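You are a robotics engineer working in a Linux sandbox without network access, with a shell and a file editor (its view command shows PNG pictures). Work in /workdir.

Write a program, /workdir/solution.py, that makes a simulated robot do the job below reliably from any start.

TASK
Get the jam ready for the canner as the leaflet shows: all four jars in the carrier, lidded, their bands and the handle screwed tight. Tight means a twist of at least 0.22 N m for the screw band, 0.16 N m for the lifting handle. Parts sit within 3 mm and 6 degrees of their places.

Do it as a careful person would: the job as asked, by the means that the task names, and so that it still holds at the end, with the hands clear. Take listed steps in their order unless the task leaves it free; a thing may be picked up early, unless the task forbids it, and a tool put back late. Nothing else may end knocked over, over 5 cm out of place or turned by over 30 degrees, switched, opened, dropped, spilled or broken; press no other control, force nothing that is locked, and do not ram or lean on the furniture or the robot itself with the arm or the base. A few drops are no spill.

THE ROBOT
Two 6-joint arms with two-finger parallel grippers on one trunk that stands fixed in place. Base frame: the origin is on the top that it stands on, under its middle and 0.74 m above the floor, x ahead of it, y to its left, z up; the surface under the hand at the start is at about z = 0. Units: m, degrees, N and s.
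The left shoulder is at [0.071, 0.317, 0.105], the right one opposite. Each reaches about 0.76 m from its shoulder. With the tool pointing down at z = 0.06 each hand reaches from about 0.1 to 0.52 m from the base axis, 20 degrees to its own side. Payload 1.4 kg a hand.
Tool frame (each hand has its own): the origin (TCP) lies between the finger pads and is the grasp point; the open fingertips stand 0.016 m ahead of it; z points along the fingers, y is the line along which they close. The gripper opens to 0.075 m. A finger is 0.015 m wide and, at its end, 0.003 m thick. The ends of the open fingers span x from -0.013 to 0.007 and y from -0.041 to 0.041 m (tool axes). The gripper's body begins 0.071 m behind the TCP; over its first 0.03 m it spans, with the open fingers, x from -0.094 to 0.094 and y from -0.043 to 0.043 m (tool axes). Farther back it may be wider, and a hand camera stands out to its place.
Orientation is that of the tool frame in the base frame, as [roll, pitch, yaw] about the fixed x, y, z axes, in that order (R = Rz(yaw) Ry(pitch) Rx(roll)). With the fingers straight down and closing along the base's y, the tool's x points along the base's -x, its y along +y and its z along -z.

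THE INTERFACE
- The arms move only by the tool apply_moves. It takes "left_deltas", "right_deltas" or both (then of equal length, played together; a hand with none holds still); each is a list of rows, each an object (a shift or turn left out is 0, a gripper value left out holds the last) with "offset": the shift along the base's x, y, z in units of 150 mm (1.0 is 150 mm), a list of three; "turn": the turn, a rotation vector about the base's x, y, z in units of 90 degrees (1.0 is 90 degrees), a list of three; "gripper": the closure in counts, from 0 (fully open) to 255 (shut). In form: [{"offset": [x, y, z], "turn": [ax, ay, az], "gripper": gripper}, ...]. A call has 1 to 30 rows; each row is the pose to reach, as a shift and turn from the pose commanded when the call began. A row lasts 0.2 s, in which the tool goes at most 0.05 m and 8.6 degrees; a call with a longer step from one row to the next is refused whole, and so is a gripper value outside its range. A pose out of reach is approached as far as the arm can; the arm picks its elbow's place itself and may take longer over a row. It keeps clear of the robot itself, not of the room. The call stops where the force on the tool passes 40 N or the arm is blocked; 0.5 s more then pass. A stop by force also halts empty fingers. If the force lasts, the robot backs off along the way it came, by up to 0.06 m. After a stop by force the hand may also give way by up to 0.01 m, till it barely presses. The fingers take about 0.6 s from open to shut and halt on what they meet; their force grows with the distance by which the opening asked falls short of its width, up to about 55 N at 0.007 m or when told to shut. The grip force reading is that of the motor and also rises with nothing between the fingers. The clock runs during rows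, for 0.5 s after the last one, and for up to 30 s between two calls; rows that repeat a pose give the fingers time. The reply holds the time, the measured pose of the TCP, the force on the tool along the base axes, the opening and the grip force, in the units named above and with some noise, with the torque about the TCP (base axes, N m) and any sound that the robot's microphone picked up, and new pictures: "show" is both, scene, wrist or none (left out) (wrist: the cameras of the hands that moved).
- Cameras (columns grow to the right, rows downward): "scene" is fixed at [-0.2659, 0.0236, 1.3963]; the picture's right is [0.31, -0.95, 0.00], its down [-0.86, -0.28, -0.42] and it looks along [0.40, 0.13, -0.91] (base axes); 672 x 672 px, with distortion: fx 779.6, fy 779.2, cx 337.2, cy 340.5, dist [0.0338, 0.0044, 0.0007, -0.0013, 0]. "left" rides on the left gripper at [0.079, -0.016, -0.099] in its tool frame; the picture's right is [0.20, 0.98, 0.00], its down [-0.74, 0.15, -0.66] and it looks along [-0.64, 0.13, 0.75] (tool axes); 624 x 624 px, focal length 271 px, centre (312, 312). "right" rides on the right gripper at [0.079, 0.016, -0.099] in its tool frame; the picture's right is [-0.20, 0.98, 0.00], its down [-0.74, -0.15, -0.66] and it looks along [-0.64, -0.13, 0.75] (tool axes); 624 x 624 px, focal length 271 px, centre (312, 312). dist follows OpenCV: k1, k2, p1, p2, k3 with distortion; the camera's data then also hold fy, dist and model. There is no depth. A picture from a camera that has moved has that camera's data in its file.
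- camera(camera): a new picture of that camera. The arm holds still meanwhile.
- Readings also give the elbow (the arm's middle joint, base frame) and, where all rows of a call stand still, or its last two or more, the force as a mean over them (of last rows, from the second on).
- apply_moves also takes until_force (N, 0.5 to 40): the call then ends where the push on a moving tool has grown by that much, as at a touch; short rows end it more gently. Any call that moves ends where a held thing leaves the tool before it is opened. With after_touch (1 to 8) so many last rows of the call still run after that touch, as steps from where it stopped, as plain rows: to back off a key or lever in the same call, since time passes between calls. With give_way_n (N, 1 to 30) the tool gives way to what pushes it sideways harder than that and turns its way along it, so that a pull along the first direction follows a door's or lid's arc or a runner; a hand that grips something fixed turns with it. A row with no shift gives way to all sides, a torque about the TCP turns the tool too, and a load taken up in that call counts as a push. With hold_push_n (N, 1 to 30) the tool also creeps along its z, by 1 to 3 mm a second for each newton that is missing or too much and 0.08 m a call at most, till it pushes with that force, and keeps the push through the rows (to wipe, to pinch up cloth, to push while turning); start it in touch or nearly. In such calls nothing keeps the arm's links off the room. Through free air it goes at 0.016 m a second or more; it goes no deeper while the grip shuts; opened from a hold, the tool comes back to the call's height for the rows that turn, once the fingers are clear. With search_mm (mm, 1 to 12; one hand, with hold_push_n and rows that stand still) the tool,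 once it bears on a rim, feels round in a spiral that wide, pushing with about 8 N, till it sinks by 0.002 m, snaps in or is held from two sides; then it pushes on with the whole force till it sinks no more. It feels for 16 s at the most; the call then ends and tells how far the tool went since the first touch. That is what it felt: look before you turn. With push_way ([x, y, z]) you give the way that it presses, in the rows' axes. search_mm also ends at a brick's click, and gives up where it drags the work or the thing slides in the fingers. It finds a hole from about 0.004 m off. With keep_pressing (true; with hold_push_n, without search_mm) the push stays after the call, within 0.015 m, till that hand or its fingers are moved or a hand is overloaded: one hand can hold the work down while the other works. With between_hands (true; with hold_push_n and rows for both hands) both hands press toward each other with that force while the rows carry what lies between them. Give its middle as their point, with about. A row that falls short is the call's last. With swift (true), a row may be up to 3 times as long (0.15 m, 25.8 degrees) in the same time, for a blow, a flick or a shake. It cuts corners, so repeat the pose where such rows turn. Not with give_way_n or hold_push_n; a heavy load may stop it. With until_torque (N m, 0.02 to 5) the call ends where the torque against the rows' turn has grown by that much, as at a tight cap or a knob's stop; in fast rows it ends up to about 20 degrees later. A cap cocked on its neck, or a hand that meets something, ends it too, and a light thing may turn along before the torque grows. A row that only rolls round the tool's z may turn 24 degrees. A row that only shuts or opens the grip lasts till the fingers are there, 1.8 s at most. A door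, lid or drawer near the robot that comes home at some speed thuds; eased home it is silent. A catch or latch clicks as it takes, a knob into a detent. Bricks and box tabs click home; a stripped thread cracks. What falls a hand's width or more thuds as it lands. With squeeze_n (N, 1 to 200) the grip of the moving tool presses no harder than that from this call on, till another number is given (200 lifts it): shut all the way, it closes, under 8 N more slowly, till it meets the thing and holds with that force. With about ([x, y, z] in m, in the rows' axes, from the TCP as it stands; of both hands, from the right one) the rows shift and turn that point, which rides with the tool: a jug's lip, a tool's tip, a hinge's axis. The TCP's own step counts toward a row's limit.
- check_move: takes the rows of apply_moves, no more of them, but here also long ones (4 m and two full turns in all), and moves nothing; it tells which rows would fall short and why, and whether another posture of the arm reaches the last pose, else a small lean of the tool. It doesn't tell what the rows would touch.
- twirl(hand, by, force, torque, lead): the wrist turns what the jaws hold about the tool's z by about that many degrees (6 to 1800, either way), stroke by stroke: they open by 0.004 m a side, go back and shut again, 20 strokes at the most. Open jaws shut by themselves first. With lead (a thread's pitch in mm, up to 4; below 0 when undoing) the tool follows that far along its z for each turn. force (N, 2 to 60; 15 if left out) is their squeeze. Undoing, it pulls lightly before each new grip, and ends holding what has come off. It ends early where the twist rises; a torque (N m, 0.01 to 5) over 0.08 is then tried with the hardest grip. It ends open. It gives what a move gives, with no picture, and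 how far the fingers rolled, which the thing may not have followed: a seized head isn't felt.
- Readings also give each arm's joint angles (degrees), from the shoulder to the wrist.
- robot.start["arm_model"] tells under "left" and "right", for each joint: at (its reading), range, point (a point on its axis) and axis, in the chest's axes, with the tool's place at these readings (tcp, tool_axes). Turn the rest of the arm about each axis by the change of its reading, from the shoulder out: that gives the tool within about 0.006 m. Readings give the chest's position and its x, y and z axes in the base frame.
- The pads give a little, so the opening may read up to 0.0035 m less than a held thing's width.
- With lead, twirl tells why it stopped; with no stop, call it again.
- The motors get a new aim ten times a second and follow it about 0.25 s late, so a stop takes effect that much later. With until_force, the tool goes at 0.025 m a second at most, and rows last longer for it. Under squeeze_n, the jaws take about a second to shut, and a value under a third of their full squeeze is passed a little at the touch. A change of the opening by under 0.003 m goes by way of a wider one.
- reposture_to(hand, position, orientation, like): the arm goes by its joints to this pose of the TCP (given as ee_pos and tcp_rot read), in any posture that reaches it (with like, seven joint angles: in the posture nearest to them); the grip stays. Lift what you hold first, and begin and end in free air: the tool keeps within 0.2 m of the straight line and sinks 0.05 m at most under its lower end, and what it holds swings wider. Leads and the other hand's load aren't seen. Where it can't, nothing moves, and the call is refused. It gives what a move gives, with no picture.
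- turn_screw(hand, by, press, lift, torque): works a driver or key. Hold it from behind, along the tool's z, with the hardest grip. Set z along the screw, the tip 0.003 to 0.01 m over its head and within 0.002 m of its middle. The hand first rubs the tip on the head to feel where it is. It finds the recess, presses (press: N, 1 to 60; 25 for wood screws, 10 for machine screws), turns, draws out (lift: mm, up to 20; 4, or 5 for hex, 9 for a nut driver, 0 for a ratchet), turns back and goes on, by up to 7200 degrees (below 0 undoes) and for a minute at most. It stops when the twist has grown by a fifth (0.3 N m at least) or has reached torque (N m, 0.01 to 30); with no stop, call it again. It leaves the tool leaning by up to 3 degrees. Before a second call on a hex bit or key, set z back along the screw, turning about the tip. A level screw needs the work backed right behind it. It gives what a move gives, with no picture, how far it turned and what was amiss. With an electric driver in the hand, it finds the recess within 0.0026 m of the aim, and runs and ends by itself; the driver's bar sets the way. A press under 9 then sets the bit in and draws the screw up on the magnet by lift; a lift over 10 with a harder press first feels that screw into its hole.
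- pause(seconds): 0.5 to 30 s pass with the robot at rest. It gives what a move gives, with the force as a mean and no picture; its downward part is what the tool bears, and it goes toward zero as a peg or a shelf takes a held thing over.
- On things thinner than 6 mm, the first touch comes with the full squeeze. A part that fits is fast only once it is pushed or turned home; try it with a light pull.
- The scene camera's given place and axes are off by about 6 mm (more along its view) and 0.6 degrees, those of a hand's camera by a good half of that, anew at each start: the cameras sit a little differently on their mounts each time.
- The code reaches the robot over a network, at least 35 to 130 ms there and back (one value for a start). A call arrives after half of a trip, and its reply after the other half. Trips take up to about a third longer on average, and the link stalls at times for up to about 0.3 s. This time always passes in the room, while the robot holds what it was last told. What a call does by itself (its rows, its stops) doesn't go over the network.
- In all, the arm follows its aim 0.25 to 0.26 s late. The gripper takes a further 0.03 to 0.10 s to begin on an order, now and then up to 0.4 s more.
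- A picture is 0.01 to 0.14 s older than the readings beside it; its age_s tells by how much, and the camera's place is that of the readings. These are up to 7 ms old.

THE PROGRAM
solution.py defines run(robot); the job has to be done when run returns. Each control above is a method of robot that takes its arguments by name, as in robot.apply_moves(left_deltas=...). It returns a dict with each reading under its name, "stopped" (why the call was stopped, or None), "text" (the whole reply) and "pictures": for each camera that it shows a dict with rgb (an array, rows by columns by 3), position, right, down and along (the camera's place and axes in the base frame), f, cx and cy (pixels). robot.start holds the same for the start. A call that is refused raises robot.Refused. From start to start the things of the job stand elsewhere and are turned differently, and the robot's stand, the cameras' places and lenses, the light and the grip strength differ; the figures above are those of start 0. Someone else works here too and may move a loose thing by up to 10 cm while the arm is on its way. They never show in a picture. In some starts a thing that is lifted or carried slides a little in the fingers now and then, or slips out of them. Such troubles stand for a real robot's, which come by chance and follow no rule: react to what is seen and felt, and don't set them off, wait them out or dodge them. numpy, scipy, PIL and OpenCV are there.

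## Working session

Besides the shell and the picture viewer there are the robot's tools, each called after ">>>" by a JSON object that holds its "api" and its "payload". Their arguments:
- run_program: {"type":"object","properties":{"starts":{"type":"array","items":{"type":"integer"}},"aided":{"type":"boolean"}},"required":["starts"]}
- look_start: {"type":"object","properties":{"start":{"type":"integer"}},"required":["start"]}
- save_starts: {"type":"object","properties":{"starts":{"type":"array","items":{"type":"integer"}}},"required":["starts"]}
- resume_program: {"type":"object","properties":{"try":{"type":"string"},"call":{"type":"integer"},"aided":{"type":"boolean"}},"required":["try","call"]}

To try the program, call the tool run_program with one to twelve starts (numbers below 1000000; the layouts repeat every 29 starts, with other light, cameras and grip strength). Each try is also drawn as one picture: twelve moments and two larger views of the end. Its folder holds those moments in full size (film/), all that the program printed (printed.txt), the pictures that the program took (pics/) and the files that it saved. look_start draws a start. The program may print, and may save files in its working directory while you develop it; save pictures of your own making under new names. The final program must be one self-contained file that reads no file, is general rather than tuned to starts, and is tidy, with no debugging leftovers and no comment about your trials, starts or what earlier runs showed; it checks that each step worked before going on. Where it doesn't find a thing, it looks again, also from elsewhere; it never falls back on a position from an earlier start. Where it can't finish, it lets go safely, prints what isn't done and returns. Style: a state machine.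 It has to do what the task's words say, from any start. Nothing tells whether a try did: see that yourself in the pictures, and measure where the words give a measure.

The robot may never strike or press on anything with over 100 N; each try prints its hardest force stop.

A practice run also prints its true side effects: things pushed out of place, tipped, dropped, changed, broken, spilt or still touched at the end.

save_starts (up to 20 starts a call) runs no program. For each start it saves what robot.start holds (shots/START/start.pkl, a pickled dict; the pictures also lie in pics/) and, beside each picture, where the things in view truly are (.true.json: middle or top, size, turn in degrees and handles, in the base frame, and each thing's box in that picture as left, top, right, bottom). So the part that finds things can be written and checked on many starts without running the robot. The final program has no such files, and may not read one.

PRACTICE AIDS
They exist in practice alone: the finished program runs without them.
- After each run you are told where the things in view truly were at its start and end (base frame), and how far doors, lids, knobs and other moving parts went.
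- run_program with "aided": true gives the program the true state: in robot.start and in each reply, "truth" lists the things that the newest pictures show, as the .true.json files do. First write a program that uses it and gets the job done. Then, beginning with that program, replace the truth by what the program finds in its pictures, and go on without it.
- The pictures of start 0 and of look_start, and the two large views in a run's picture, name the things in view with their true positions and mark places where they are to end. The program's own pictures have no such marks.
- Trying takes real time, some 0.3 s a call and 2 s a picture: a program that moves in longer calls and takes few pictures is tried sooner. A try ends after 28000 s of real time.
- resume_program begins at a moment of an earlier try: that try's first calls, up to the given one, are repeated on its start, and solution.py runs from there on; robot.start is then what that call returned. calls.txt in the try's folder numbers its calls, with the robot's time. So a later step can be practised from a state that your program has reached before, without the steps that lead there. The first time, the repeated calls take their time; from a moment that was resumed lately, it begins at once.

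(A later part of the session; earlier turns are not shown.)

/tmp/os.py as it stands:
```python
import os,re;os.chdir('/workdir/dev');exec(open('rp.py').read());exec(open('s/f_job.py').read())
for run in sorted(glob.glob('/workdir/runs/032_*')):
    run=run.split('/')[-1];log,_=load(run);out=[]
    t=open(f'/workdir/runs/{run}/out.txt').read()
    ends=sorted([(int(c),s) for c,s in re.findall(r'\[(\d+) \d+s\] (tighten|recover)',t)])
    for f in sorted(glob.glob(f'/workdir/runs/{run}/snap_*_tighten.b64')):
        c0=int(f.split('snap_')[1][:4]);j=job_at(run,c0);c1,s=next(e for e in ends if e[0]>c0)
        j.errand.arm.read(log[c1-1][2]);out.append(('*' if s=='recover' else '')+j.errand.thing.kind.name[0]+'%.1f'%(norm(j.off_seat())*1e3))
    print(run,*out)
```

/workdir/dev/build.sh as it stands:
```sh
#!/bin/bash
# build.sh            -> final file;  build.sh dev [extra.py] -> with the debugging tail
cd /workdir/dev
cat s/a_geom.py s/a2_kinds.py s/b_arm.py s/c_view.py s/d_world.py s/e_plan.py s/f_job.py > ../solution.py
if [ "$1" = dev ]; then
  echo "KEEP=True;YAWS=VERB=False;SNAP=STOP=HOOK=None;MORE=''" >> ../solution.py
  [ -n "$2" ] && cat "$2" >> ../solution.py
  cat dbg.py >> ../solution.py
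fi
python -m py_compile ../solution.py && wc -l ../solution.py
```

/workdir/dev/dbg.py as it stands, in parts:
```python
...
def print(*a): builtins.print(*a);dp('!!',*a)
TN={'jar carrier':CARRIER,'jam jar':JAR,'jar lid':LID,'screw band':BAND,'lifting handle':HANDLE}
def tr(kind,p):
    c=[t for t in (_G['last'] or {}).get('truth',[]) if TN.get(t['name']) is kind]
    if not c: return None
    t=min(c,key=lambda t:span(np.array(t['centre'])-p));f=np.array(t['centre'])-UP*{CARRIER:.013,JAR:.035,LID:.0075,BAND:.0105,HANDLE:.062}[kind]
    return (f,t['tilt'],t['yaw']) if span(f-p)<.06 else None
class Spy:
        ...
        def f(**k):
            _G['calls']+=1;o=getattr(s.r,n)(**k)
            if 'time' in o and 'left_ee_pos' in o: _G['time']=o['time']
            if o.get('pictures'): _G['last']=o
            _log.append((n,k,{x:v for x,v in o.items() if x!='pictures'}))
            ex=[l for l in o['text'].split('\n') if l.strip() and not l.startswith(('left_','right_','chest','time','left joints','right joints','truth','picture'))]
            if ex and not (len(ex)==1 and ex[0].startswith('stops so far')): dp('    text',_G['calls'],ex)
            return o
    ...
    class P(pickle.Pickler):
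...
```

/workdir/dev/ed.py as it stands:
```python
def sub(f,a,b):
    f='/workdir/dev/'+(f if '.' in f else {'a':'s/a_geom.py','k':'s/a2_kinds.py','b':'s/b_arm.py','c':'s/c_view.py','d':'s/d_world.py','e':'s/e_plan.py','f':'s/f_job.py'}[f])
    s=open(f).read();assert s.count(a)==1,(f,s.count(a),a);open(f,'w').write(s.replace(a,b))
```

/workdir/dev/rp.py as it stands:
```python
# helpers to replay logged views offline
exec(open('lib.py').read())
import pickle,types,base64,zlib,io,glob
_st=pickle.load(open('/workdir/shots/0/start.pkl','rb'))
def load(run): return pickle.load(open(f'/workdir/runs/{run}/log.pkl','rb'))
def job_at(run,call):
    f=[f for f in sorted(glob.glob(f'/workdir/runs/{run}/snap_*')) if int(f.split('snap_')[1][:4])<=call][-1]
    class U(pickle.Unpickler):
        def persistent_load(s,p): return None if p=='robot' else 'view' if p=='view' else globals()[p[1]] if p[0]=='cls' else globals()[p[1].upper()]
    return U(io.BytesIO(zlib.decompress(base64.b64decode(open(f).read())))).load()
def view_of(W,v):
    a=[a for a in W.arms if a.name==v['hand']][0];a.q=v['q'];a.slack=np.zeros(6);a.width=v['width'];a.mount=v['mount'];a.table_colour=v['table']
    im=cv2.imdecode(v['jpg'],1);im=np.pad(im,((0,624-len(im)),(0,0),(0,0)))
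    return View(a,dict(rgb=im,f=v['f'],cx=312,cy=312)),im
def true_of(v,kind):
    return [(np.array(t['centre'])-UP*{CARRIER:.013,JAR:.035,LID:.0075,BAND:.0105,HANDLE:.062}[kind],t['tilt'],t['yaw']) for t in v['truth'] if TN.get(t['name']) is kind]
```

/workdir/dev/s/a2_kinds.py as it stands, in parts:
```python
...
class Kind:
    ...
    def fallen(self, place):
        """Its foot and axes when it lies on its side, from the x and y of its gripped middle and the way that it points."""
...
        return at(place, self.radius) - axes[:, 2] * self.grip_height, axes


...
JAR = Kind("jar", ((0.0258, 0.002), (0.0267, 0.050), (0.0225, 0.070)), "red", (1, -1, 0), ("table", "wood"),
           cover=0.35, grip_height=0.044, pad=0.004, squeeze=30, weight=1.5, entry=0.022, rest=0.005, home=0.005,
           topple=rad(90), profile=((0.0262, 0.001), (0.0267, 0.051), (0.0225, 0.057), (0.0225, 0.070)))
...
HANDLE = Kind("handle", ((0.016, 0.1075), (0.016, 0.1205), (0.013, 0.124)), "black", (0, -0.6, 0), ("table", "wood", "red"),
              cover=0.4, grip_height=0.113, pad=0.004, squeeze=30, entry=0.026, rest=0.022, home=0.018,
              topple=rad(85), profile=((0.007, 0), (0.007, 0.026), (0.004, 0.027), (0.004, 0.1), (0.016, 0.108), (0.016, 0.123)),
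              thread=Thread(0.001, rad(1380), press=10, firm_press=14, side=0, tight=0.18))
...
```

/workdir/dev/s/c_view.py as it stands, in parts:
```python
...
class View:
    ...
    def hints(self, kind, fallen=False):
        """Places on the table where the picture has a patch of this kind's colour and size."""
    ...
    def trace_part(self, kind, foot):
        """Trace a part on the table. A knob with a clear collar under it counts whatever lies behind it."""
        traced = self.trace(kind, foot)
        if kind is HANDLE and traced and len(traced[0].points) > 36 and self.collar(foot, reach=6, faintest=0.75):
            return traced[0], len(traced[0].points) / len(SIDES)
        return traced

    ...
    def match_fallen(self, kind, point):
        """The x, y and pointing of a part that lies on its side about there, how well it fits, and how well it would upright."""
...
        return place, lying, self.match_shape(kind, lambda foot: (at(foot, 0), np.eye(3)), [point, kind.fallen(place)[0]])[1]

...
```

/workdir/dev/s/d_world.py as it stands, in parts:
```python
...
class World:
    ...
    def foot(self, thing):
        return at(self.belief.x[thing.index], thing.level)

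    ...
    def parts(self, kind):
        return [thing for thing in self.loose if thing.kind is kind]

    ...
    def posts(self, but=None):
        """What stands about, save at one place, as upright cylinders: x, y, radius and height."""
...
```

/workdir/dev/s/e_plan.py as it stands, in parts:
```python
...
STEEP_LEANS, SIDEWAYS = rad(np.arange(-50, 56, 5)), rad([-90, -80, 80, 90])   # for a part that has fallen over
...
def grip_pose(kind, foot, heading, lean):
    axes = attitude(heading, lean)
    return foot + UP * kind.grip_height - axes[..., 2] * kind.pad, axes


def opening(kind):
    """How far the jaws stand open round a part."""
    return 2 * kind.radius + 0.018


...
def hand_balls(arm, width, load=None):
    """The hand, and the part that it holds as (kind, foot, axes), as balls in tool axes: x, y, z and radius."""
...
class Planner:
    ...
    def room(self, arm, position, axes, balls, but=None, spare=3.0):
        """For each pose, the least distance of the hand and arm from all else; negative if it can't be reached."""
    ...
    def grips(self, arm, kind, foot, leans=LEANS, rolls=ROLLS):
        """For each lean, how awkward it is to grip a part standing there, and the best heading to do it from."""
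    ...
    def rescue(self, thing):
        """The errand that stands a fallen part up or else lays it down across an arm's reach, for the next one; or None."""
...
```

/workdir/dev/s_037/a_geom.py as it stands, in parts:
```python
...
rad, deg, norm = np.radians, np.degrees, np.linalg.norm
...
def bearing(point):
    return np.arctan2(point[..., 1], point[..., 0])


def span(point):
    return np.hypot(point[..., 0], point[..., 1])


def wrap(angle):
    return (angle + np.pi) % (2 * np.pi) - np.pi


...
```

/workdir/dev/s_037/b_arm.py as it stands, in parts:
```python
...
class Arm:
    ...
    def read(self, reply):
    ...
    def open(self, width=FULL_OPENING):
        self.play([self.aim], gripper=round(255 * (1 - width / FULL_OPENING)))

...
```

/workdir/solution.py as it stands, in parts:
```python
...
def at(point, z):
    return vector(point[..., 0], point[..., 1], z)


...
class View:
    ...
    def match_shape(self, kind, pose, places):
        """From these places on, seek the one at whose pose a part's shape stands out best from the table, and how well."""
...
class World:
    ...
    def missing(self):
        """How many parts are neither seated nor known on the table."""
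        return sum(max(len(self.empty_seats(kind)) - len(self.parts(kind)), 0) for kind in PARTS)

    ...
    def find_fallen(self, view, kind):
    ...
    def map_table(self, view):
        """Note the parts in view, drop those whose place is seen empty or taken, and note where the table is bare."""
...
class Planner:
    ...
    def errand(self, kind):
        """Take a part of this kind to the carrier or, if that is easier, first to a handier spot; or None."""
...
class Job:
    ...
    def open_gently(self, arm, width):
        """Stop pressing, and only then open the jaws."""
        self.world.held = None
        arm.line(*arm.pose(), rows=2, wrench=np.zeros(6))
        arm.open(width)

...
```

```bash
cd /workdir/dev; cat > /tmp/s10.py <<'P'
import os,sys,time;os.chdir('/workdir/dev')
exec(open('rp.py').read())
for run,kind,name,call in (('157',JAR,'jam jar',52),('160',JAR,'jam jar',50),('163',HANDLE,'lifting handle',170)):
    run='038_start'+run;log,views=load(run);W=job_at(run,call).world
    print(run,[(W.foot(t)[:2]*1e3,round(t.clearest,2),t.pointing) for t in W.parts(kind)])
    vs=[v for v in views if any(t['name']==name and t['tilt']>70 and t['centre'][2]<.03 for t in v['truth'] or []) and not v['job'][2]]
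    for v in vs[:7]:
        W=job_at(run,v['call']).world
        n=min(len(W.belief.x),len(v['x']));W.belief.x[:n]=v['x'][:n]
        view,im=view_of(W,v);c=np.array([t for t in v['truth'] if t['name']==name and t['tilt']>70][0]['centre'])
        for h in view.hints(kind):
            if span(h-c)<.12 and (tr:=view.trace_part(kind,h)): print('  ',v['call'],v['state'],h*1e3,len(tr[0].points),round(tr[1],2),np.round(view.match_fallen(kind,h)[1:],2))
P
python /tmp/s10.py; sed -n '/dropped/,$p' ../runs/038_start163/out.txt | tail -12 | cut -c1-200;  sed -n '/^\[86 /,/^\[105 /p' ../runs/038_start170/out.txt | cut -c1-200 | head -20; sed -n '/^\[80 /,/^\[83 /p' ../runs/038_start165/out.txt | cut -c1-200 | head -20
```

```text
038_start157 [(array([495.36, 566.88]), np.float64(1.0), None), (array([157.46, 498.56]), np.float64(1.0), None), (array([ 87.85, 587.04]), np.float64(0.85), None), (array([230.23, 658.97]), np.float64(0.62), None)]
   52 recover [232. 660.   0.] 30 0.62 [0.89 0.69]
   65 recover [220. 652.   0.] 15 0.12 [0.74 0.36]
   65 recover [252. 692.   0.] 12 0.08 [0.75 0.36]
038_start160 [(array([489.27, 538.77]), np.float64(1.0), None), (array([184.03, 434.74]), np.float64(0.92), None), (array([195.5 , 600.36]), np.float64(1.0), None), (array([264.55,  69.18]), np.float64(0.62), None)]
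   48 recover [344.  32.   0.] 12 0.19 [0.61 0.37]
   49 recover [264.  60.   0.] 9 0.17 [0.93 0.26]
   50 survey [260.  68.   0.] 36 0.62 [0.94 0.79]
038_start163 [(array([221.72, 691.98]), 1.0, None), (array([176.09,  53.15]), np.float64(0.56), None)]
   159 recover [104. 600.   0.] 17 0.35 [0.27 0.34]
   161 recover [ 44. 580.   0.] 11 0.23 [-0.3  -0.24]
[143 507s] choose === handle left lean 22 from [221.7 692. ] r424 roll 30 to 0 [382.6 189.5] r341 roll 33 stroke [ 80. -80.  10. -80.] 0 cost 0.2
   tip 0.0 pick lean 22.0
[147 522s] approach seen-true [-0.4  0.5  0. ]
[152 532s] grasp 
[153 534s] lift w 0.0308 grip [ 1.2 -0.2  2.7] tilt [ 0.6 -0.3] sd [0.7 0.2 0.9] held True abs [ 1.5 -0.8 -0.2] truetilt 0
!! carry: dropped
[161 552s] recover -> choose
   TRUE [('lifting handle', array([ 89., 604.,  12.]), 85, 34.0)]
   RESULT handle True
[162 555s] finish 
!! Not done: 1 handle(s) not in place
END calls 162 time 555.4 cpu 86.140637048
[86 345s] survey 
   l [-0.   0.5  0.4  1.4 -0.4  0.8] [ 1.   2.  -1.  -0.2 -1.4 -4. ] sd [0.3 0.1 0.2 0.2 0.1 0.3] [3.4 2.7 0.8 0.3 0.6 0.6]
   r [-0.1  0.3  1.4  2.3 -0.2 -0.1] [-0.8 -0.3  2.2  4.2 -0.9 -0.7] sd [0.3 0.2 0.5 0.4 0.1 0.3] [2.8 2.7 1.4 0.6 0.9 1.1]
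   missing 0 n 13 C [400.8 245.2   0. ] leaflet (array([600., 136.,   0.]), np.float64(5.0))
   FALLEN jar [290.  126.5] 254 0.0
   TRUE [('jam jar', array([292., 134.,  27.]), 90, -28.0)]
[86 345s] choose === jar right lean -50 from [290.  126.5] r485 roll 372 to None [ 344. -244.] r289 roll 100 stroke None 0.0 cost 9.4
   tip 0.0 pick lean 40.0
      match 92 jar [284. 120.] 240 0.48 0.49
!! approach: the jar isn't where it was
      match 95 jar [300.  150.5] 61 0.49 0.43
      match 96 jar [284. 123.] 234 0.59 0.51
      match 96 jar [300.7 142.7] 52 0.61 0.51
[96 386s] recover -> choose
   TRUE [('jam jar', array([292., 134.,  27.]), 90, -28.0)]
[96 386s] choose 
      match 97 jar [303.  135.5] 45 0.48 0.44
      match 98 jar [297.3 142.2] 59 0.62 0.4
      match 105 jar [298.5 143.5] 63 0.74 0.11
[105 428s] survey 
[80 310s] survey 
   l [0.4 1.  0.6 0.7 0.1 0.3] [-3.   0.   0.4 -4.7  1.3 -0.3] sd [0.3 0.1 0.3 0.3 0.1 0.3] [3.5 2.6 1.3 0.4 0.6 1.1]
   r [ 0.3  1.1  0.8 -2.5  1.   0.7] [ 2.3  0.  -1.7  3.6  1.2 -6.1] sd [0.3 0.1 0.4 0.3 0.1 0.3] [2.8 2.7 1.3 0.5 0.8 1.1]
   missing 0 n 13 C [284. 194.   0.] leaflet (array([564., 192.,   0.]), np.float64(10.0))
   FALLEN jar [198. 572.] 275 0.0
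   TRUE [('jam jar', array([187., 559.,  27.]), 90, 89.0)]
[80 310s] choose === jar left lean -100 from [198. 572.] r305 roll 392 to None [104. 652.] r355 roll 80 stroke None 0.0 cost 43.3
   tip -90.0 pick lean -10.000000000000002
      match 83 jar [171.7 555.5] 178 0.69 0.41
      match 83 jar [171.7 555.3] 178 0.7 0.41
      match 83 jar [190.  555.3] 360 0.69 0.42
[83 322s] approach seen-true [-15.3  -3.7  -9.3]
```

```bash
cd /workdir/dev; cat > /tmp/s11.py <<'P'
import os,sys,time;os.chdir('/workdir/dev')
exec(open('rp.py').read())
for run,call,kind in (('148',110,HANDLE),('151',119,HANDLE),('157',75,HANDLE),('170',135,HANDLE),('163',78,JAR)):
    run='038_start'+run
    calls=[int(f.split('snap_')[1][:4]) for f in sorted(glob.glob(f'/workdir/runs/{run}/snap_*choose*'))]
    j=[j for c in calls if (j:=job_at(run,c)).world.fallen(kind)];j=j[1] if run.endswith('151') else j[0]
    W=j.world;P=j.planner;t=W.fallen(kind)[0];src=W.foot(t)
    print(run,src*1e3,deg(t.pointing),'near',[(round(span(np.array(p[:2])-src[:2])*1e3),round(p[3]*1e3)) for p in W.posts(src) if span(np.array(p[:2])-src[:2])<.16])
    for arm,heading in product(W.arms,t.pointing+np.array([0,np.pi])):
        picks=P.grips(arm,kind,src,STEEP_LEANS,wrap(np.array([heading])-bearing(src-arm.base)))[0]
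        pos,ax=grip_pose(kind,src,heading,STEEP_LEANS)
        print('  ',arm.name,round(deg(wrap(heading-bearing(src-arm.base)))),deg(STEEP_LEANS[np.isfinite(picks)]),np.round(P.room(arm,pos,ax,hand_balls(arm,opening(kind)),src)*1e3)[::2])
    print('  ',P.rescue(t))
P
python /tmp/s11.py 2>&1 | cut -c1-250
```

```text
038_start148 [381.7 432.7 -97. ] 336.3208563652733 near [(52, 70), (96, 70), (151, 75), (151, 84), (151, 86)]
   left -46 [] [-1000. -1000.   -15.   -14.    -8.    -9.   -10.    -8.    -8.    -9.    -8.]
   left 134 [] [  -36.   -29. -1000. -1000. -1000. -1000. -1000. -1000. -1000. -1000. -1000.]
   right -90 [] [-1000. -1000. -1000. -1000. -1000. -1000. -1000. -1000. -1000. -1000. -1000.]
   right 90 [] [-1000. -1000. -1000. -1000. -1000. -1000. -1000. -1000. -1000. -1000. -1000.]
   None
038_start151 [201.5 716.  -97. ] 171.50801088617433 near []
   left 100 [-35. -30. -25. -20. -15. -10.  -5.   0.   5.  10.  15.  20.  25.] [   44.    48.    50.    52.    53.    54.    53.    51.    49.    44. -1000.]
   left -80 [-25. -20. -15. -10.  -5.   0.   5.  10.  15.  20.  25.  30.  35.  40.  45.] [-1000. -1000.    39.    44.    48.    51.    53.    54.    54.    53.    52.]
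   right 89 [] [-1000. -1000. -1000. -1000. -1000. -1000. -1000. -1000. -1000. -1000. -1000.]
   right -91 [] [-1000. -1000. -1000. -1000. -1000. -1000. -1000. -1000. -1000. -1000. -1000.]
   None
038_start157 [196.7 648.  -97. ] 288.3208563652733 near [(154, 70), (132, 70), (37, 70)]
   left -140 [] [-1000. -1000. -1000. -1000. -1000. -1000. -1000. -1000. -1000. -1000. -1000.]
   left 40 [] [-1000. -1000. -1000. -1000.   -25.   -21.   -19.   -19.   -19.   -21.   -19.]
   right -153 [] [-1000. -1000. -1000. -1000. -1000. -1000. -1000. -1000. -1000. -1000. -1000.]
   right 27 [] [-1000. -1000. -1000. -1000. -1000. -1000. -1000. -1000. -1000. -1000. -1000.]
   None
038_start170 [ 65.5 442.5 -97. ] 163.1871545209011 near [(113, 70), (149, 70)]
   left 75 [] [   -3.    -4.    -5.    -6.    -8.    -9.   -11.   -12.   -14.   -19. -1000.]
   left -105 [] [  -35.   -33.   -32.   -16.   -10.    -9.   -10. -1000. -1000. -1000. -1000.]
   right 74 [] [-1000. -1000. -1000. -1000. -1000. -1000. -1000. -1000. -1000. -1000. -1000.]
   right -106 [] [-1000. -1000. -1000. -1000. -1000. -1000. -1000. -1000. -1000. -1000. -1000.]
   None
038_start163 [159.3 492.2 -17.3] 290.66154252935445 near [(67, 70)]
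   left -132 [] [  -12.    -8.    -6.    -3.    -4. -1000. -1000. -1000. -1000. -1000. -1000.]
   left 48 [] [-1000.    -2.    -2.    -3.    -5.    -8.    -9.   -10.   -12.   -10.   -10.]
   right -152 [] [-1000. -1000. -1000. -1000. -1000. -1000. -1000. -1000. -1000. -1000. -1000.]
   right 28 [] [-1000. -1000. -1000. -1000. -1000. -1000. -1000. -1000. -1000. -1000. -1000.]
   None
```

```bash
cd /workdir/dev; python - <<'P'
from ed import sub
sub('c','''        """The x, y and pointing of a part that lies on its side about there, how well it fits, and how well it would upright."""
''','''        """The x, y and pointing of a part that lies on its side about there, how well that fits, and whether it is plain."""
''')
sub('c','''        return place, lying, self.match_shape(kind, lambda foot: (at(foot, 0), np.eye(3)), [point, kind.fallen(place)[0]])[1]
''','''        upright = self.match_shape(kind, lambda foot: (at(foot, 0), np.eye(3)), [point, kind.fallen(place)[0]])[1]
        return place, lying, lying > max(0.72, upright + 0.1)
''')
sub('d','for place, lying, upright in sorted','for place, lying, plain in sorted')
sub('d','lying > max(0.72, upright + 0.1) and','plain and')
sub('d','''            taken.append(foot)
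''','''            if thing is None and 0.55 < share < 0.75 and self.seeks_fallen and kind.topple and view.match_fallen(kind, foot)[2]:
                continue
            taken.append(foot)
''')
sub('d','''        self.seeks_fallen = False
''','''        self.seeks_fallen = False   # once a part has been lost
''')
sub('d','''    def find_fallen(self, view, kind):
''','''    def find_fallen(self, view, kind):
        """Follow the parts that lie on their side, and take in new ones as long as some of this kind are missing."""
''')
sub('f','''        self.open_gently(arm, opening(kind))
        if errand.placed and hopeful:
''','''        world.seeks_fallen |= bool(world.held) and not holding
        self.open_gently(arm, opening(kind))
        if errand.placed and hopeful:
''')
P
cat > /tmp/s12.py <<'P'
import os,sys,time;os.chdir('/workdir/dev')
exec(open('rp.py').read())
for run,first in (('157',49),('160',47),('147',0),('165',0)):
    run='038_start'+run;log,views=load(run)
    vs=[v for v in views if any(t['name']=='jam jar' and t['tilt']>70 and t['centre'][2]<.03 for t in v['truth'] or []) and not v['job'][2]][:5]
    W=job_at(run,vs[0]['call']-1).world;W.held=None;W.seeks_fallen=True
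    for v in vs:
        n=min(len(W.belief.x),len(v['x']),49);W.belief.x[:n]=v['x'][:n]
        view,im=view_of(W,v);t0=time.process_time();W.map_table(view)
        print(run,v['call'],[(np.int32(W.foot(t)[:2]*1e3),round(float(t.clearest),2),t.pointing and round(deg(t.pointing))) for t in W.parts(JAR)][3:],f'{time.process_time()-t0:.1f}s')
P
python /tmp/s12.py; ./build.sh; for a in "4 0 0" "17 0.03 0.1 1" "9 0.08 0.2 2"; do timeout 250 python mock.py $a 2>&1 | tail -2 | cut -c1-260; done; python -m pyflakes ../solution.py; awk 'length>135' ../solution.py | wc -l; head -40 ../solution.py
```

```text
038_start157 51 [(array([ 87, 587], dtype=int32), 0.62, None)] 0.1s
038_start157 52 [(array([ 87, 587], dtype=int32), 0.85, None)] 0.8s
038_start157 54 [(array([ 87, 587], dtype=int32), 0.85, None)] 0.1s
038_start157 55 [(array([ 87, 587], dtype=int32), 0.85, None)] 0.1s
038_start157 64 [(array([ 87, 587], dtype=int32), 0.85, None)] 0.1s
038_start160 48 [(array([194, 600], dtype=int32), 1.0, None)] 0.3s
038_start160 49 [(array([195, 600], dtype=int32), 1.0, None)] 0.3s
038_start160 50 [(array([195, 600], dtype=int32), 1.0, None)] 0.7s
038_start160 54 [(array([195, 601], dtype=int32), 1.0, None)] 0.3s
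038_start160 55 [(array([195, 601], dtype=int32), 1.0, None)] 0.3s
038_start147 48 [(array([215, 589], dtype=int32), 1.0, None)] 0.2s
038_start147 49 [(array([216, 589], dtype=int32), 1.0, None)] 0.2s
038_start147 51 [(array([216, 589], dtype=int32), 1.0, None)] 0.3s
038_start147 52 [(array([216, 589], dtype=int32), 1.0, None)] 0.3s
038_start147 53 [(array([216, 589], dtype=int32), 1.0, None)] 0.4s
038_start165 53 [(array([278, 378], dtype=int32), 0.77, None)] 0.5s
038_start165 55 [(array([278, 378], dtype=int32), 0.77, None)] 0.3s
038_start165 57 [] 0.3s
038_start165 58 [] 0.7s
038_start165 59 [] 1.8s
1694 ../solution.py
The jam is ready for the canner.
564 {'choose': 17, 'approach': 16, 'grasp': 16, 'lift': 16, 'carry': 16, 'place': 16, 'release': 16, 'check': 16, 'engage': 5, 'screw': 18, 'tug': 18, 'regrip': 24, 'tighten': 11, 'finish': 1}
The jam is ready for the canner.
679 {'recover': 26, 'choose': 25, 'approach': 24, 'grasp': 20, 'lift': 15, 'carry': 19, 'place': 18, 'release': 15, 'check': 18, 'engage': 6, 'screw': 17, 'tug': 17, 'regrip': 24, 'tighten': 12, 'refit': 2, 'finish': 1}
Not done: 2 band(s) not in place, 1 handle(s) not in place, a band may not sit right
451 {'recover': 30, 'choose': 23, 'approach': 22, 'grasp': 17, 'lift': 13, 'carry': 21, 'place': 19, 'release': 11, 'check': 11, 'engage': 2, 'screw': 5, 'tug': 6, 'regrip': 9, 'tighten': 6, 'finish': 1}
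1
"""Get the jam ready for the canner: jars into the carrier, lids on, bands and handle screwed tight.

The hand cameras find the parts and, on the carrier's pattern of dots, the errors of the arms.
A state machine then fetches one part after another, places it, screws it on and checks it.
Lengths are in metres, angles in radians, forces in newtons.
"""
import re
from collections import Counter
from contextlib import suppress
from dataclasses import dataclass, field, replace
from itertools import product

import cv2
import numpy as np
from scipy.spatial.transform import Rotation

rad, deg, norm = np.radians, np.degrees, np.linalg.norm
UP = np.array([0.0, 0.0, 1.0])
DOWN = np.diag([-1.0, 1.0, -1.0])


# ---------------------------------------------------------------- geometry (single values or arrays of them)

def about(axis, angle):
    """The rotation about the base's x (0), y (1) or z (2)."""
    i, j = (axis + 1) % 3, (axis + 2) % 3
    matrix = np.zeros(np.shape(angle) + (3, 3))
    matrix[..., axis, axis] = 1
    matrix[..., i, i] = matrix[..., j, j] = np.cos(angle)
    matrix[..., j, i], matrix[..., i, j] = np.sin(angle), -np.sin(angle)
    return matrix


def rot(vector):
    return Rotation.from_rotvec(np.array(vector, float)).as_matrix()


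def rotvec(matrix):
    return Rotation.from_matrix(matrix).as_rotvec()
python3.13: No module named pyflakes
```

```bash
cd /workdir/dev; ls; wc -l ../solution.py; awk 'length>135 {print FILENAME": "FNR": "length}' ../solution.py; diff <(cat sol_036.py) ../solution.py | head -400
```

```text
a1.py
a10.py
a11.py
a12.py
a13.py
a2.py
a3.py
a4.py
a5.py
a6.py
a7.py
a8.py
a9.py
base.py
build.sh
c1.py
c2.py
c3.py
c4.py
c5.py
cal.pkl
cams.pkl
dbg.py
draw.sh
ds.py
e1.py
e10.py
e11.py
e12.py
e13.py
e14.py
e2.py
e3.py
e4.py
e5.py
e6.py
e7.py
e8.py
e9.py
ed.py
exp.py
exp2.py
held.sh
kin.py
kin0.py
lab.py
lay.py
lib.py
mk.sh
mock.py
mock2.py
obs.pkl
p
p1.py
p2.py
p_dbg.py
p_draw.py
p_h2.py
p_h3.py
p_hd.py
p_held.py
p_j.py
p_prior.py
p_sag.py
p_tilt.py
pl1.py
pnp.py
pnp_core.py
rb.py
res.sh
rp.py
rs.py
runs.txt
runs2.txt
s
s_023
s_024
s_030
s_031
s_031pre
s_032
s_032pre
s_035
s_036
s_037
sheet.py
sol_036.py
t1.py
t10.py
t11.py
t12.py
t13.py
t14.py
t15.py
t16.py
t17.py
t18.py
t19.py
t2.py
t20.py
t21.py
t22.py
t23.py
t24.py
t25.py
t26.py
t3.py
t4.py
t5.py
t6.py
t7.py
t8.py
t9.py
tw.py
v1.py
v2.py
v3.py
vs.py
w1.py
w2.py
w3.py
x.py
x_drop.py
xr.py
y.py
1694 ../solution.py
../solution.py: 561: 137
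172a173,174
>     topple: float = 0       # how far it is tipped when it has fallen over ...
>     profile: tuple = ()     # ... and the circles that make its shape then
182a185,189
>     def fallen(self, place):
>         """Its foot and axes when it lies on its side, from the x and y of its gripped middle and the way that it points."""
>         axes = about(2, place[2]) @ about(1, self.topple)
>         return at(place, self.radius) - axes[:, 2] * self.grip_height, axes
> 
186c193,194
<            cover=0.35, grip_height=0.044, pad=0.004, squeeze=30, weight=1.5, entry=0.022, rest=0.005, home=0.005)
---
>            cover=0.35, grip_height=0.044, pad=0.004, squeeze=30, weight=1.5, entry=0.022, rest=0.005, home=0.005,
>            topple=rad(90), profile=((0.0262, 0.001), (0.0267, 0.051), (0.0225, 0.057), (0.0225, 0.070)))
193a202
>               topple=rad(85), profile=((0.007, 0), (0.007, 0.026), (0.004, 0.027), (0.004, 0.1), (0.016, 0.108), (0.016, 0.123)),
444c453,454
<                    "black": (red > 0.08) & (red < 0.5) & (abs(blue) < 0.2) & (bright < -0.3)}
---
>                    "black": (red > 0.08) & (red < 0.5) & (abs(blue) < 0.2) & (bright < -0.3),
>                    "teal": np.clip((0.3 - red) / 0.15, 0, 1)}
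485c495
<     def hints(self, kind):
---
>     def hints(self, kind, fallen=False):
489c499
<         cells = np.mean([self.from_above(np.float32(mask), height) for _, height in kind.rings], 0)
---
>         cells = np.mean([self.from_above(np.float32(mask), kind.radius if fallen else height) for _, height in kind.rings], 0)
559a570,609
>     def match_shape(self, kind, pose, places):
>         """From these places on, seek the one at whose pose a part's shape stands out best from the table, and how well."""
>         camera, rings = self.camera(), np.array([polar(radius, np.arange(24) * np.pi / 12, z) for radius, z in kind.profile])
>         table = self.colours["table" if kind is HANDLE else "teal"]
>         pixels = np.dstack([table, self.clear - table])
> 
>         def match(place):
>             foot, axes = pose(place)
>             circles = np.clip(self.project(foot + rings @ axes.T, camera), 0, len(table) - 1)
>             (left, top), (right, bottom) = np.int32([circles.min((0, 1)) - 5, circles.max((0, 1)) + 6]).clip(0)
>             box = pixels[top:bottom, left:right]
>             shape, circles = np.zeros(box.shape[:2], np.uint8), np.int32(8 * (circles - [left, top]))
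>             for pair in zip(circles, circles[1:]):
>                 cv2.fillConvexPoly(shape, cv2.convexHull(np.vstack(pair)), 1, shift=3)
>             inside, around = (cv2.mean(box, mask) for mask in (shape, cv2.dilate(shape, np.ones((7, 7))) - shape))
>             fit = (inside[1] - inside[0]) / max(sum(inside), 0.7) - around[1] / max(sum(around), 0.1)
>             if kind is HANDLE:      # its shaft is too thin to tell by its outline alone
>                 shaft = self.project(foot + np.linspace(0.01, 0.09, 12)[:, None] * axes[:, 2], camera)
>                 return (fit + self.sample(self.colours["grey"], shaft[None]).mean()) / 2
>             return fit
> 
>         def climb(place, step):
>             for _ in range(8):
>                 tries = place + step * np.vstack([np.zeros(3), np.diag([1, 1, 8]), -np.diag([1, 1, 8])])
>                 best = np.argmax([match(place) for place in tries])
>                 place = tries[best]
>                 if best == 0:
>                     break
>             return place
> 
>         for step, count in ((0.006, 10), (0.003, 6), (0.0015, 4), (0.0007, 1)):
>             places = sorted((climb(place, step) for place in places), key=match)[-count:]
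>         return places[0], match(places[0])
> 
>     def match_fallen(self, kind, point):
>         """The x, y and pointing of a part that lies on its side about there, how well that fits, and whether it is plain."""
>         place, lying = self.match_shape(kind, kind.fallen, [at(point, way) for way in rad(np.arange(0, 360, 8))])
>         upright = self.match_shape(kind, lambda foot: (at(foot, 0), np.eye(3)), [point, kind.fallen(place)[0]])[1]
>         return place, lying, lying > max(0.72, upright + 0.1)
> 
604c654
<     """A loose part that stands at this level."""
---
>     """A loose part that stands at this level. A fallen one points some way, and its level is as if it stood."""
609a660,664
>     pointing: float = None
> 
>     def tip(self, heading):
>         """How far it is tipped toward that heading."""
>         return 0.0 if self.pointing is None else np.copysign(self.kind.topple, np.cos(self.pointing - heading))
623a679
>         self.seeks_fallen = False   # once a part has been lost
629a686,690
>     def pose(self, thing):
>         if thing.pointing is None:
>             return self.foot(thing), np.eye(3)
>         return thing.kind.fallen(at(self.foot(thing), thing.pointing))
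> 
651a713,718
>     def standing(self, kind):
>         return [thing for thing in self.parts(kind) if thing.pointing is None]
> 
>     def fallen(self, kind):
>         return [thing for thing in self.parts(kind) if thing.pointing is not None]
> 
719a787,790
>     def worth_a_look(self, view, foot):
>         return (norm(foot - view.camera()[0]) < 0.5 and span(foot - self.centre()) > CARRIER.radius
>                 and min(span(foot), *(span(foot - arm.base) for arm in self.arms)) > 0.07)
> 
721,724c792,793
<         known, taken = self.parts(kind), []
<         places = [foot for foot in [*map(self.foot, known), *view.hints(kind)]
<                   if norm(foot - view.camera()[0]) < 0.5 and span(foot - self.centre()) > CARRIER.radius
<                   and min(span(foot), *(span(foot - arm.base) for arm in self.arms)) > 0.07]
---
>         known, taken = self.standing(kind), []
>         places = [foot for foot in [*map(self.foot, known), *view.hints(kind)] if self.worth_a_look(view, foot)]
729a799,800
>             if thing is None and 0.55 < share < 0.75 and self.seeks_fallen and kind.topple and view.match_fallen(kind, foot)[2]:
>                 continue
743a815,827
>     def find_fallen(self, view, kind):
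>         """Follow the parts that lie on their side, and take in new ones as long as some of this kind are missing."""
>         known, standing = self.fallen(kind), self.standing(kind)
>         places = [foot for foot in [*map(self.foot, known), *view.hints(kind, fallen=True)]
>                   if self.worth_a_look(view, foot) and all(span(foot - self.foot(thing)) > 0.05 for thing in standing)]
>         for place, lying, plain in sorted((view.match_fallen(kind, foot) for foot in places), key=lambda match: -match[1]):
>             thing = next((thing for thing in self.fallen(kind) if span(self.foot(thing) - place) < 0.05), None)
>             if thing is None and plain and len(self.parts(kind)) < len(self.empty_seats(kind)):
>                 thing = Thing(kind, self.belief.add(place[:2], [0, 0]), level=kind.radius - kind.grip_height)
>                 self.loose.append(thing)
>             if thing and thing.seen_in is not view and lying > 0.5:
>                 self.belief.x[thing.index], thing.pointing, thing.seen_in = place[:2], place[2], view
> 
747a832,833
>             if self.seeks_fallen and kind.topple and len(self.standing(kind)) < len(self.empty_seats(kind)):
>                 self.find_fallen(view, kind)
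774c860,861
<         self.hold(thing.kind, point, heading_and_lean(axes)[1])
---
>         heading, lean = heading_and_lean(axes)
>         self.hold(thing.kind, point, lean + thing.tip(heading))
810c897,898
<         posts = [(*self.foot(thing)[:2], thing.kind.radius, thing.kind.height) for thing in self.loose]
---
>         posts = [(*self.foot(thing)[:2], thing.kind.radius, thing.kind.height) if thing.pointing is None else
>                  (*self.foot(thing)[:2], thing.kind.grip_height + 0.005, 2 * thing.kind.radius) for thing in self.loose]
819a908
> STEEP_LEANS, SIDEWAYS = rad(np.arange(-50, 56, 5)), rad([-90, -80, 80, 90])   # for a part that has fallen over
832c921
<     lean: float
---
>     lean: float             # of the hand while the part is upright in it
836a926
>     tip: float = 0.0        # how far the part is to lie tipped on the spot
848a939,941
>     def pick_pose(self, foot):
>         return grip_pose(self.thing.kind, foot, self.pick_heading, self.lean - self.thing.tip(self.pick_heading))
> 
1029c1122
<     def grips(self, arm, kind, foot):
---
>     def grips(self, arm, kind, foot, leans=LEANS, rolls=ROLLS):
1031,1034c1124,1128
<         headings = bearing(foot - arm.base) + ROLLS
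<         position, axes = grip_pose(kind, foot + UP * np.array([0, clear_of(kind)])[:, None, None, None], headings, LEANS[:, None])
<         spare = margin(arm.joints(position, axes)).min(0)
<         least = self.room(arm, position, axes, hand_balls(arm, opening(kind)), foot).min(0) if spare.max() > 3 else spare * 0
---
>         headings, balls = bearing(foot - arm.base) + rolls, hand_balls(arm, opening(kind))
>         position, axes = grip_pose(kind, foot + UP * np.array([0, clear_of(kind)])[:, None, None, None], headings, leans[:, None])
>         spare, body = margin(arm.joints(position, axes)).min(0), balls[balls[:, 2] < -0.05]
>         least = self.room(arm, position, axes, balls, foot).min(0) if spare.max() > 3 else spare * 0
>         over_table = position[0, ..., 2] + (axes[..., 2, :] @ body[:, :3].T - body[:, 3]).min(-1)
1036,1037c1130,1131
<                  + 0.4 * (ROLLS - self.liked_roll) ** 2 + 5 * (LEANS[:, None] - rad(15)) ** 2)
<         costs[(least < self.clearance) | (spare < 4.3)] = np.inf
---
>                  + 0.4 * (rolls - self.liked_roll) ** 2 + 5 * (leans[:, None] - rad(15)) ** 2)
>         costs[(least < self.clearance) | (spare < 4.3) | (over_table < 0.012)] = np.inf
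1043c1137
<         poses = grip_pose(kind, foot + UP * np.array([[0], [clear_of(kind)]]), errand.pick_heading, errand.lean)
---
>         poses = errand.pick_pose(foot + UP * np.array([[0], [clear_of(kind)]]))
1101,1102c1195,1199
<                 errands += [errand] if np.isfinite(errand.cost) else []
<         for errand in sorted(errands, key=lambda errand: errand.cost)[:24]:
---
>                 errands.append(errand)
>         return self.cheapest_with_route(errands)
> 
>     def cheapest_with_route(self, errands):
>         for errand in sorted((errand for errand in errands if np.isfinite(errand.cost)), key=lambda errand: errand.cost)[:24]:
1104,1105c1201,1202
<             position, axes = grip_pose(kind, source, errand.pick_heading, errand.lean)
<             over = grip_pose(kind, self.target(errand) + UP * errand.hover(), errand.place_heading, errand.lean)
---
>             (position, axes), (foot, turn) = errand.pick_pose(source), self.world.pose(errand.thing)
>             over = grip_pose(kind, self.target(errand) + UP * errand.hover(), errand.place_heading, errand.lean - errand.tip)
1107c1204
<                           (kind, axes.T @ (source - position), axes.T), source) is not None:
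---
>                           (kind, axes.T @ (foot - position), axes.T @ turn), source) is not None:
1110a1208,1222
>     def rescue(self, thing):
>         """The errand that stands a fallen part up or else lays it down across an arm's reach, for the next one; or None."""
>         kind, source, errands = thing.kind, self.world.foot(thing), []
>         for arm, heading in product(self.world.arms, thing.pointing + np.array([0, np.pi])):
>             picks = self.grips(arm, kind, source, STEEP_LEANS, wrap(np.array([heading]) - bearing(source - arm.base)))[0]
>             leans = STEEP_LEANS + thing.tip(heading)
>             for tip, rolls, cost in ((0.0, ROLLS, 0), (thing.tip(heading), SIDEWAYS, DEAD_END_COST)) if picks.min() < np.inf else ():
>                 for spot in self.free_spots([arm], kind.grip_height + 0.01 if tip else 0.05):
>                     spot = at(spot, thing.level if tip else 0)
>                     costs, headings = self.grips(arm, kind, spot, leans - tip, rolls)
>                     best = (picks + costs).argmin()
>                     errands.append(Errand(arm, thing, leans[best], heading, headings[best], spot=spot, tip=tip,
>                                           cost=cost + picks[best] + costs[best] + self.setbacks[kind, arm, leans[best]]))
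>         return self.cheapest_with_route(errands)
> 
1115c1227
<     def free_spots(self, arms):
---
>     def free_spots(self, arms, room=0.045):
1121c1233
<         usable = (gaps > 0.045) & (spots[..., 0] > 0.1)
---
>         usable = (gaps > room) & (spots[..., 0] > 0.1)
1129c1241,1243
<         things, arms = self.world.parts(kind), self.world.arms
---
>         things, arms = self.world.standing(kind), self.world.arms
>         if rescue := next(filter(None, map(self.rescue, self.world.fallen(kind))), None):
>             return rescue
1147a1262,1263
>         if tip := errand.thing.tip(errand.pick_heading):
>             return replace(errand, spot=self.world.foot(errand.thing), place_heading=errand.pick_heading, tip=tip)
1235,1238c1351,1354
<         """The tool's pose that has the held part upright with its foot there, and turned on clockwise by that much."""
<         offset, turn = self.world.in_hand()
<         axes = about(2, self.errand.place_heading - turned) @ turn.T
<         return foot - axes @ offset, axes
---
>         """The tool's pose that has the held part with its foot there, and turned on clockwise by that much."""
>         (offset, turn), height = self.world.in_hand(), self.world.held.grip_height
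>         axes = about(2, self.errand.place_heading - turned) @ about(1, self.errand.tip) @ turn.T
>         return foot + UP * height - axes @ (offset + turn[:, 2] * height), axes
1313a1430
>             self.world.seeks_fallen = True
1338c1455
<         planned = world.foot(thing)
---
>         planned, planned_axes = world.foot(thing), world.pose(thing)[1]
1342c1459
<             position, axes = grip_pose(kind, foot + UP * clear_of(kind), errand.pick_heading, errand.lean)
---
>             position, axes = errand.pick_pose(foot + UP * clear_of(kind))
1348c1465,1466
<             if thing.seen_in is not view:
---
>             hidden = low and thing.pointing is not None     # the hand may be in the way of a fallen part's picture
>             if thing.seen_in is not view and not hidden:
1353c1471,1472
<             if span(world.foot(thing) - planned) > 0.012 or not self.planner.can_grip(errand):
---
>             turned = norm(rotvec(world.pose(thing)[1] @ planned_axes.T))
>             if span(world.foot(thing) - planned) > 0.012 or turned > rad(9) or not self.planner.can_grip(errand):
1362c1481
<         position, axes = grip_pose(kind, world.foot(errand.thing), errand.pick_heading, errand.lean)
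---
>         position, axes = errand.pick_pose(world.foot(errand.thing))
1499c1618
<         over = grip_pose(kind, self.world.foot(errand.thing) + UP * clear_of(kind), errand.pick_heading, errand.lean)
---
>         over = errand.pick_pose(self.world.foot(errand.thing) + UP * clear_of(kind))
1535a1655
>         world.seeks_fallen |= bool(world.held) and not holding
```

```bash
cd /workdir/dev; sed -n 555,570p ../solution.py; cat /tmp/s12.py; cat x_drop.py
```

```text
        rims = np.minimum(steps(polar(0.0063, arc, 0), polar(0.007, arc, -0.0025)).mean(1),
                          steps(polar(0.0047, arc, 0.0013), polar(0.0035, arc, 0.0035)).mean(1))
        radii, heights = np.repeat([0.007, 0.004], 6), np.r_[np.linspace(-0.014, -0.002, 6), np.linspace(0.008, 0.028, 6)]
        scores = rims + 2 * abs(steps(polar(radii - 0.0006, flanks, heights), polar(radii + 0.0006, flanks, heights))).mean(1)
        if rims[scores.argmax()] < faintest:
            return None
        return Marks(np.tile(UP * COLLAR_HEIGHT, (2, 1)), np.eye(2), self.project(middle[None])[0] + shifts[scores.argmax()], 0.6, False)

    def trace_part(self, kind, foot):
        """Trace a part on the table. A knob with a clear collar under it counts whatever lies behind it."""
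        traced = self.trace(kind, foot)
        if kind is HANDLE and traced and len(traced[0].points) > 36 and self.collar(foot, reach=6, faintest=0.75):
            return traced[0], len(traced[0].points) / len(SIDES)
        return traced

    def match_shape(self, kind, pose, places):
import os,sys,time;os.chdir('/workdir/dev')
exec(open('rp.py').read())
for run,first in (('157',49),('160',47),('147',0),('165',0)):
    run='038_start'+run;log,views=load(run)
    vs=[v for v in views if any(t['name']=='jam jar' and t['tilt']>70 and t['centre'][2]<.03 for t in v['truth'] or []) and not v['job'][2]][:5]
    W=job_at(run,vs[0]['call']-1).world;W.held=None;W.seeks_fallen=True
    for v in vs:
        n=min(len(W.belief.x),len(v['x']),49);W.belief.x[:n]=v['x'][:n]
        view,im=view_of(W,v);t0=time.process_time();W.map_table(view)
        print(run,v['call'],[(np.int32(W.foot(t)[:2]*1e3),round(float(t.clearest),2),t.pointing and round(deg(t.pointing))) for t in W.parts(JAR)][3:],f'{time.process_time()-t0:.1f}s')
def HOOK(job):
    rng=np.random.default_rng(int(abs(job.robot.start['left_ee_pos'][0]+job.robot.start['right_ee_pos'][1])*1e5));todo={JAR,HANDLE};old_carry,old_choose=Job.carry,Job.choose
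    def carry(s):
        k=s.world.held;arm=s.errand.arm
        if k not in todo: return old_carry(s)
        todo.discard(k);spots=s.planner.free_spots([arm],.07)
        for _ in range(60):
            spot=spots[rng.integers(len(spots))]
            pose=grip_pose(k,spot+UP*.025,bearing(spot-arm.base)+rad(rng.uniform(-100,100)),s.errand.lean+rad(50 if k is JAR else 22)*rng.choice([1,-1,-1]))
            if s.planner.room(arm,*pose,hand_balls(arm,.075))<.01: continue
            try: s.travel(arm,stance_of(arm,*pose));break
            except NoRoute: pass
        arm.open();arm.play([arm.aim]*5)
        raise Trouble('dropped')
    carry.__name__='carry';Job.carry=carry
    def choose(s):
        W=s.world;k=HANDLE if W.seated[LID] else JAR
        for t in W.loose:
            if t.pointing is not None: dp('   FALLEN',t.kind.name,W.foot(t)[:2]*1e3,round(deg(t.pointing)%360),round(t.clearest,2))
        dp('   TRUE',[(t['name'],np.array(t['centre'])*1e3,t['tilt'],t['yaw']) for t in _G['last'].get('truth',[]) if t['tilt']>3 and t['name'] in TN])
        done=k not in todo and not W.missing() and all(t.pointing is None for t in W.parts(k))
        if done or _G['calls']>(150 if k is JAR else 270):
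            dp('   RESULT',k.name,done)
            if k is HANDLE: return s.finish
            for q in (JAR,LID,BAND): W.seated[q]=set(range(4))
        n=old_choose(s)
        if s.errand: dp('   tip',deg(s.errand.tip),'pick lean',deg(s.errand.lean-s.errand.thing.tip(s.errand.pick_heading)))
        return n
    choose.__name__='choose';Job.choose=choose
    om=View.match_fallen
    def mf(s,k,p):
        r=om(s,k,p)
        if r[1]>.48: dp('      match',_G['calls'],k.name,r[0][:2]*1e3,round(deg(r[0][2])%360),round(r[1],2),round(r[2],2))
        return r
    View.match_fallen=mf
```

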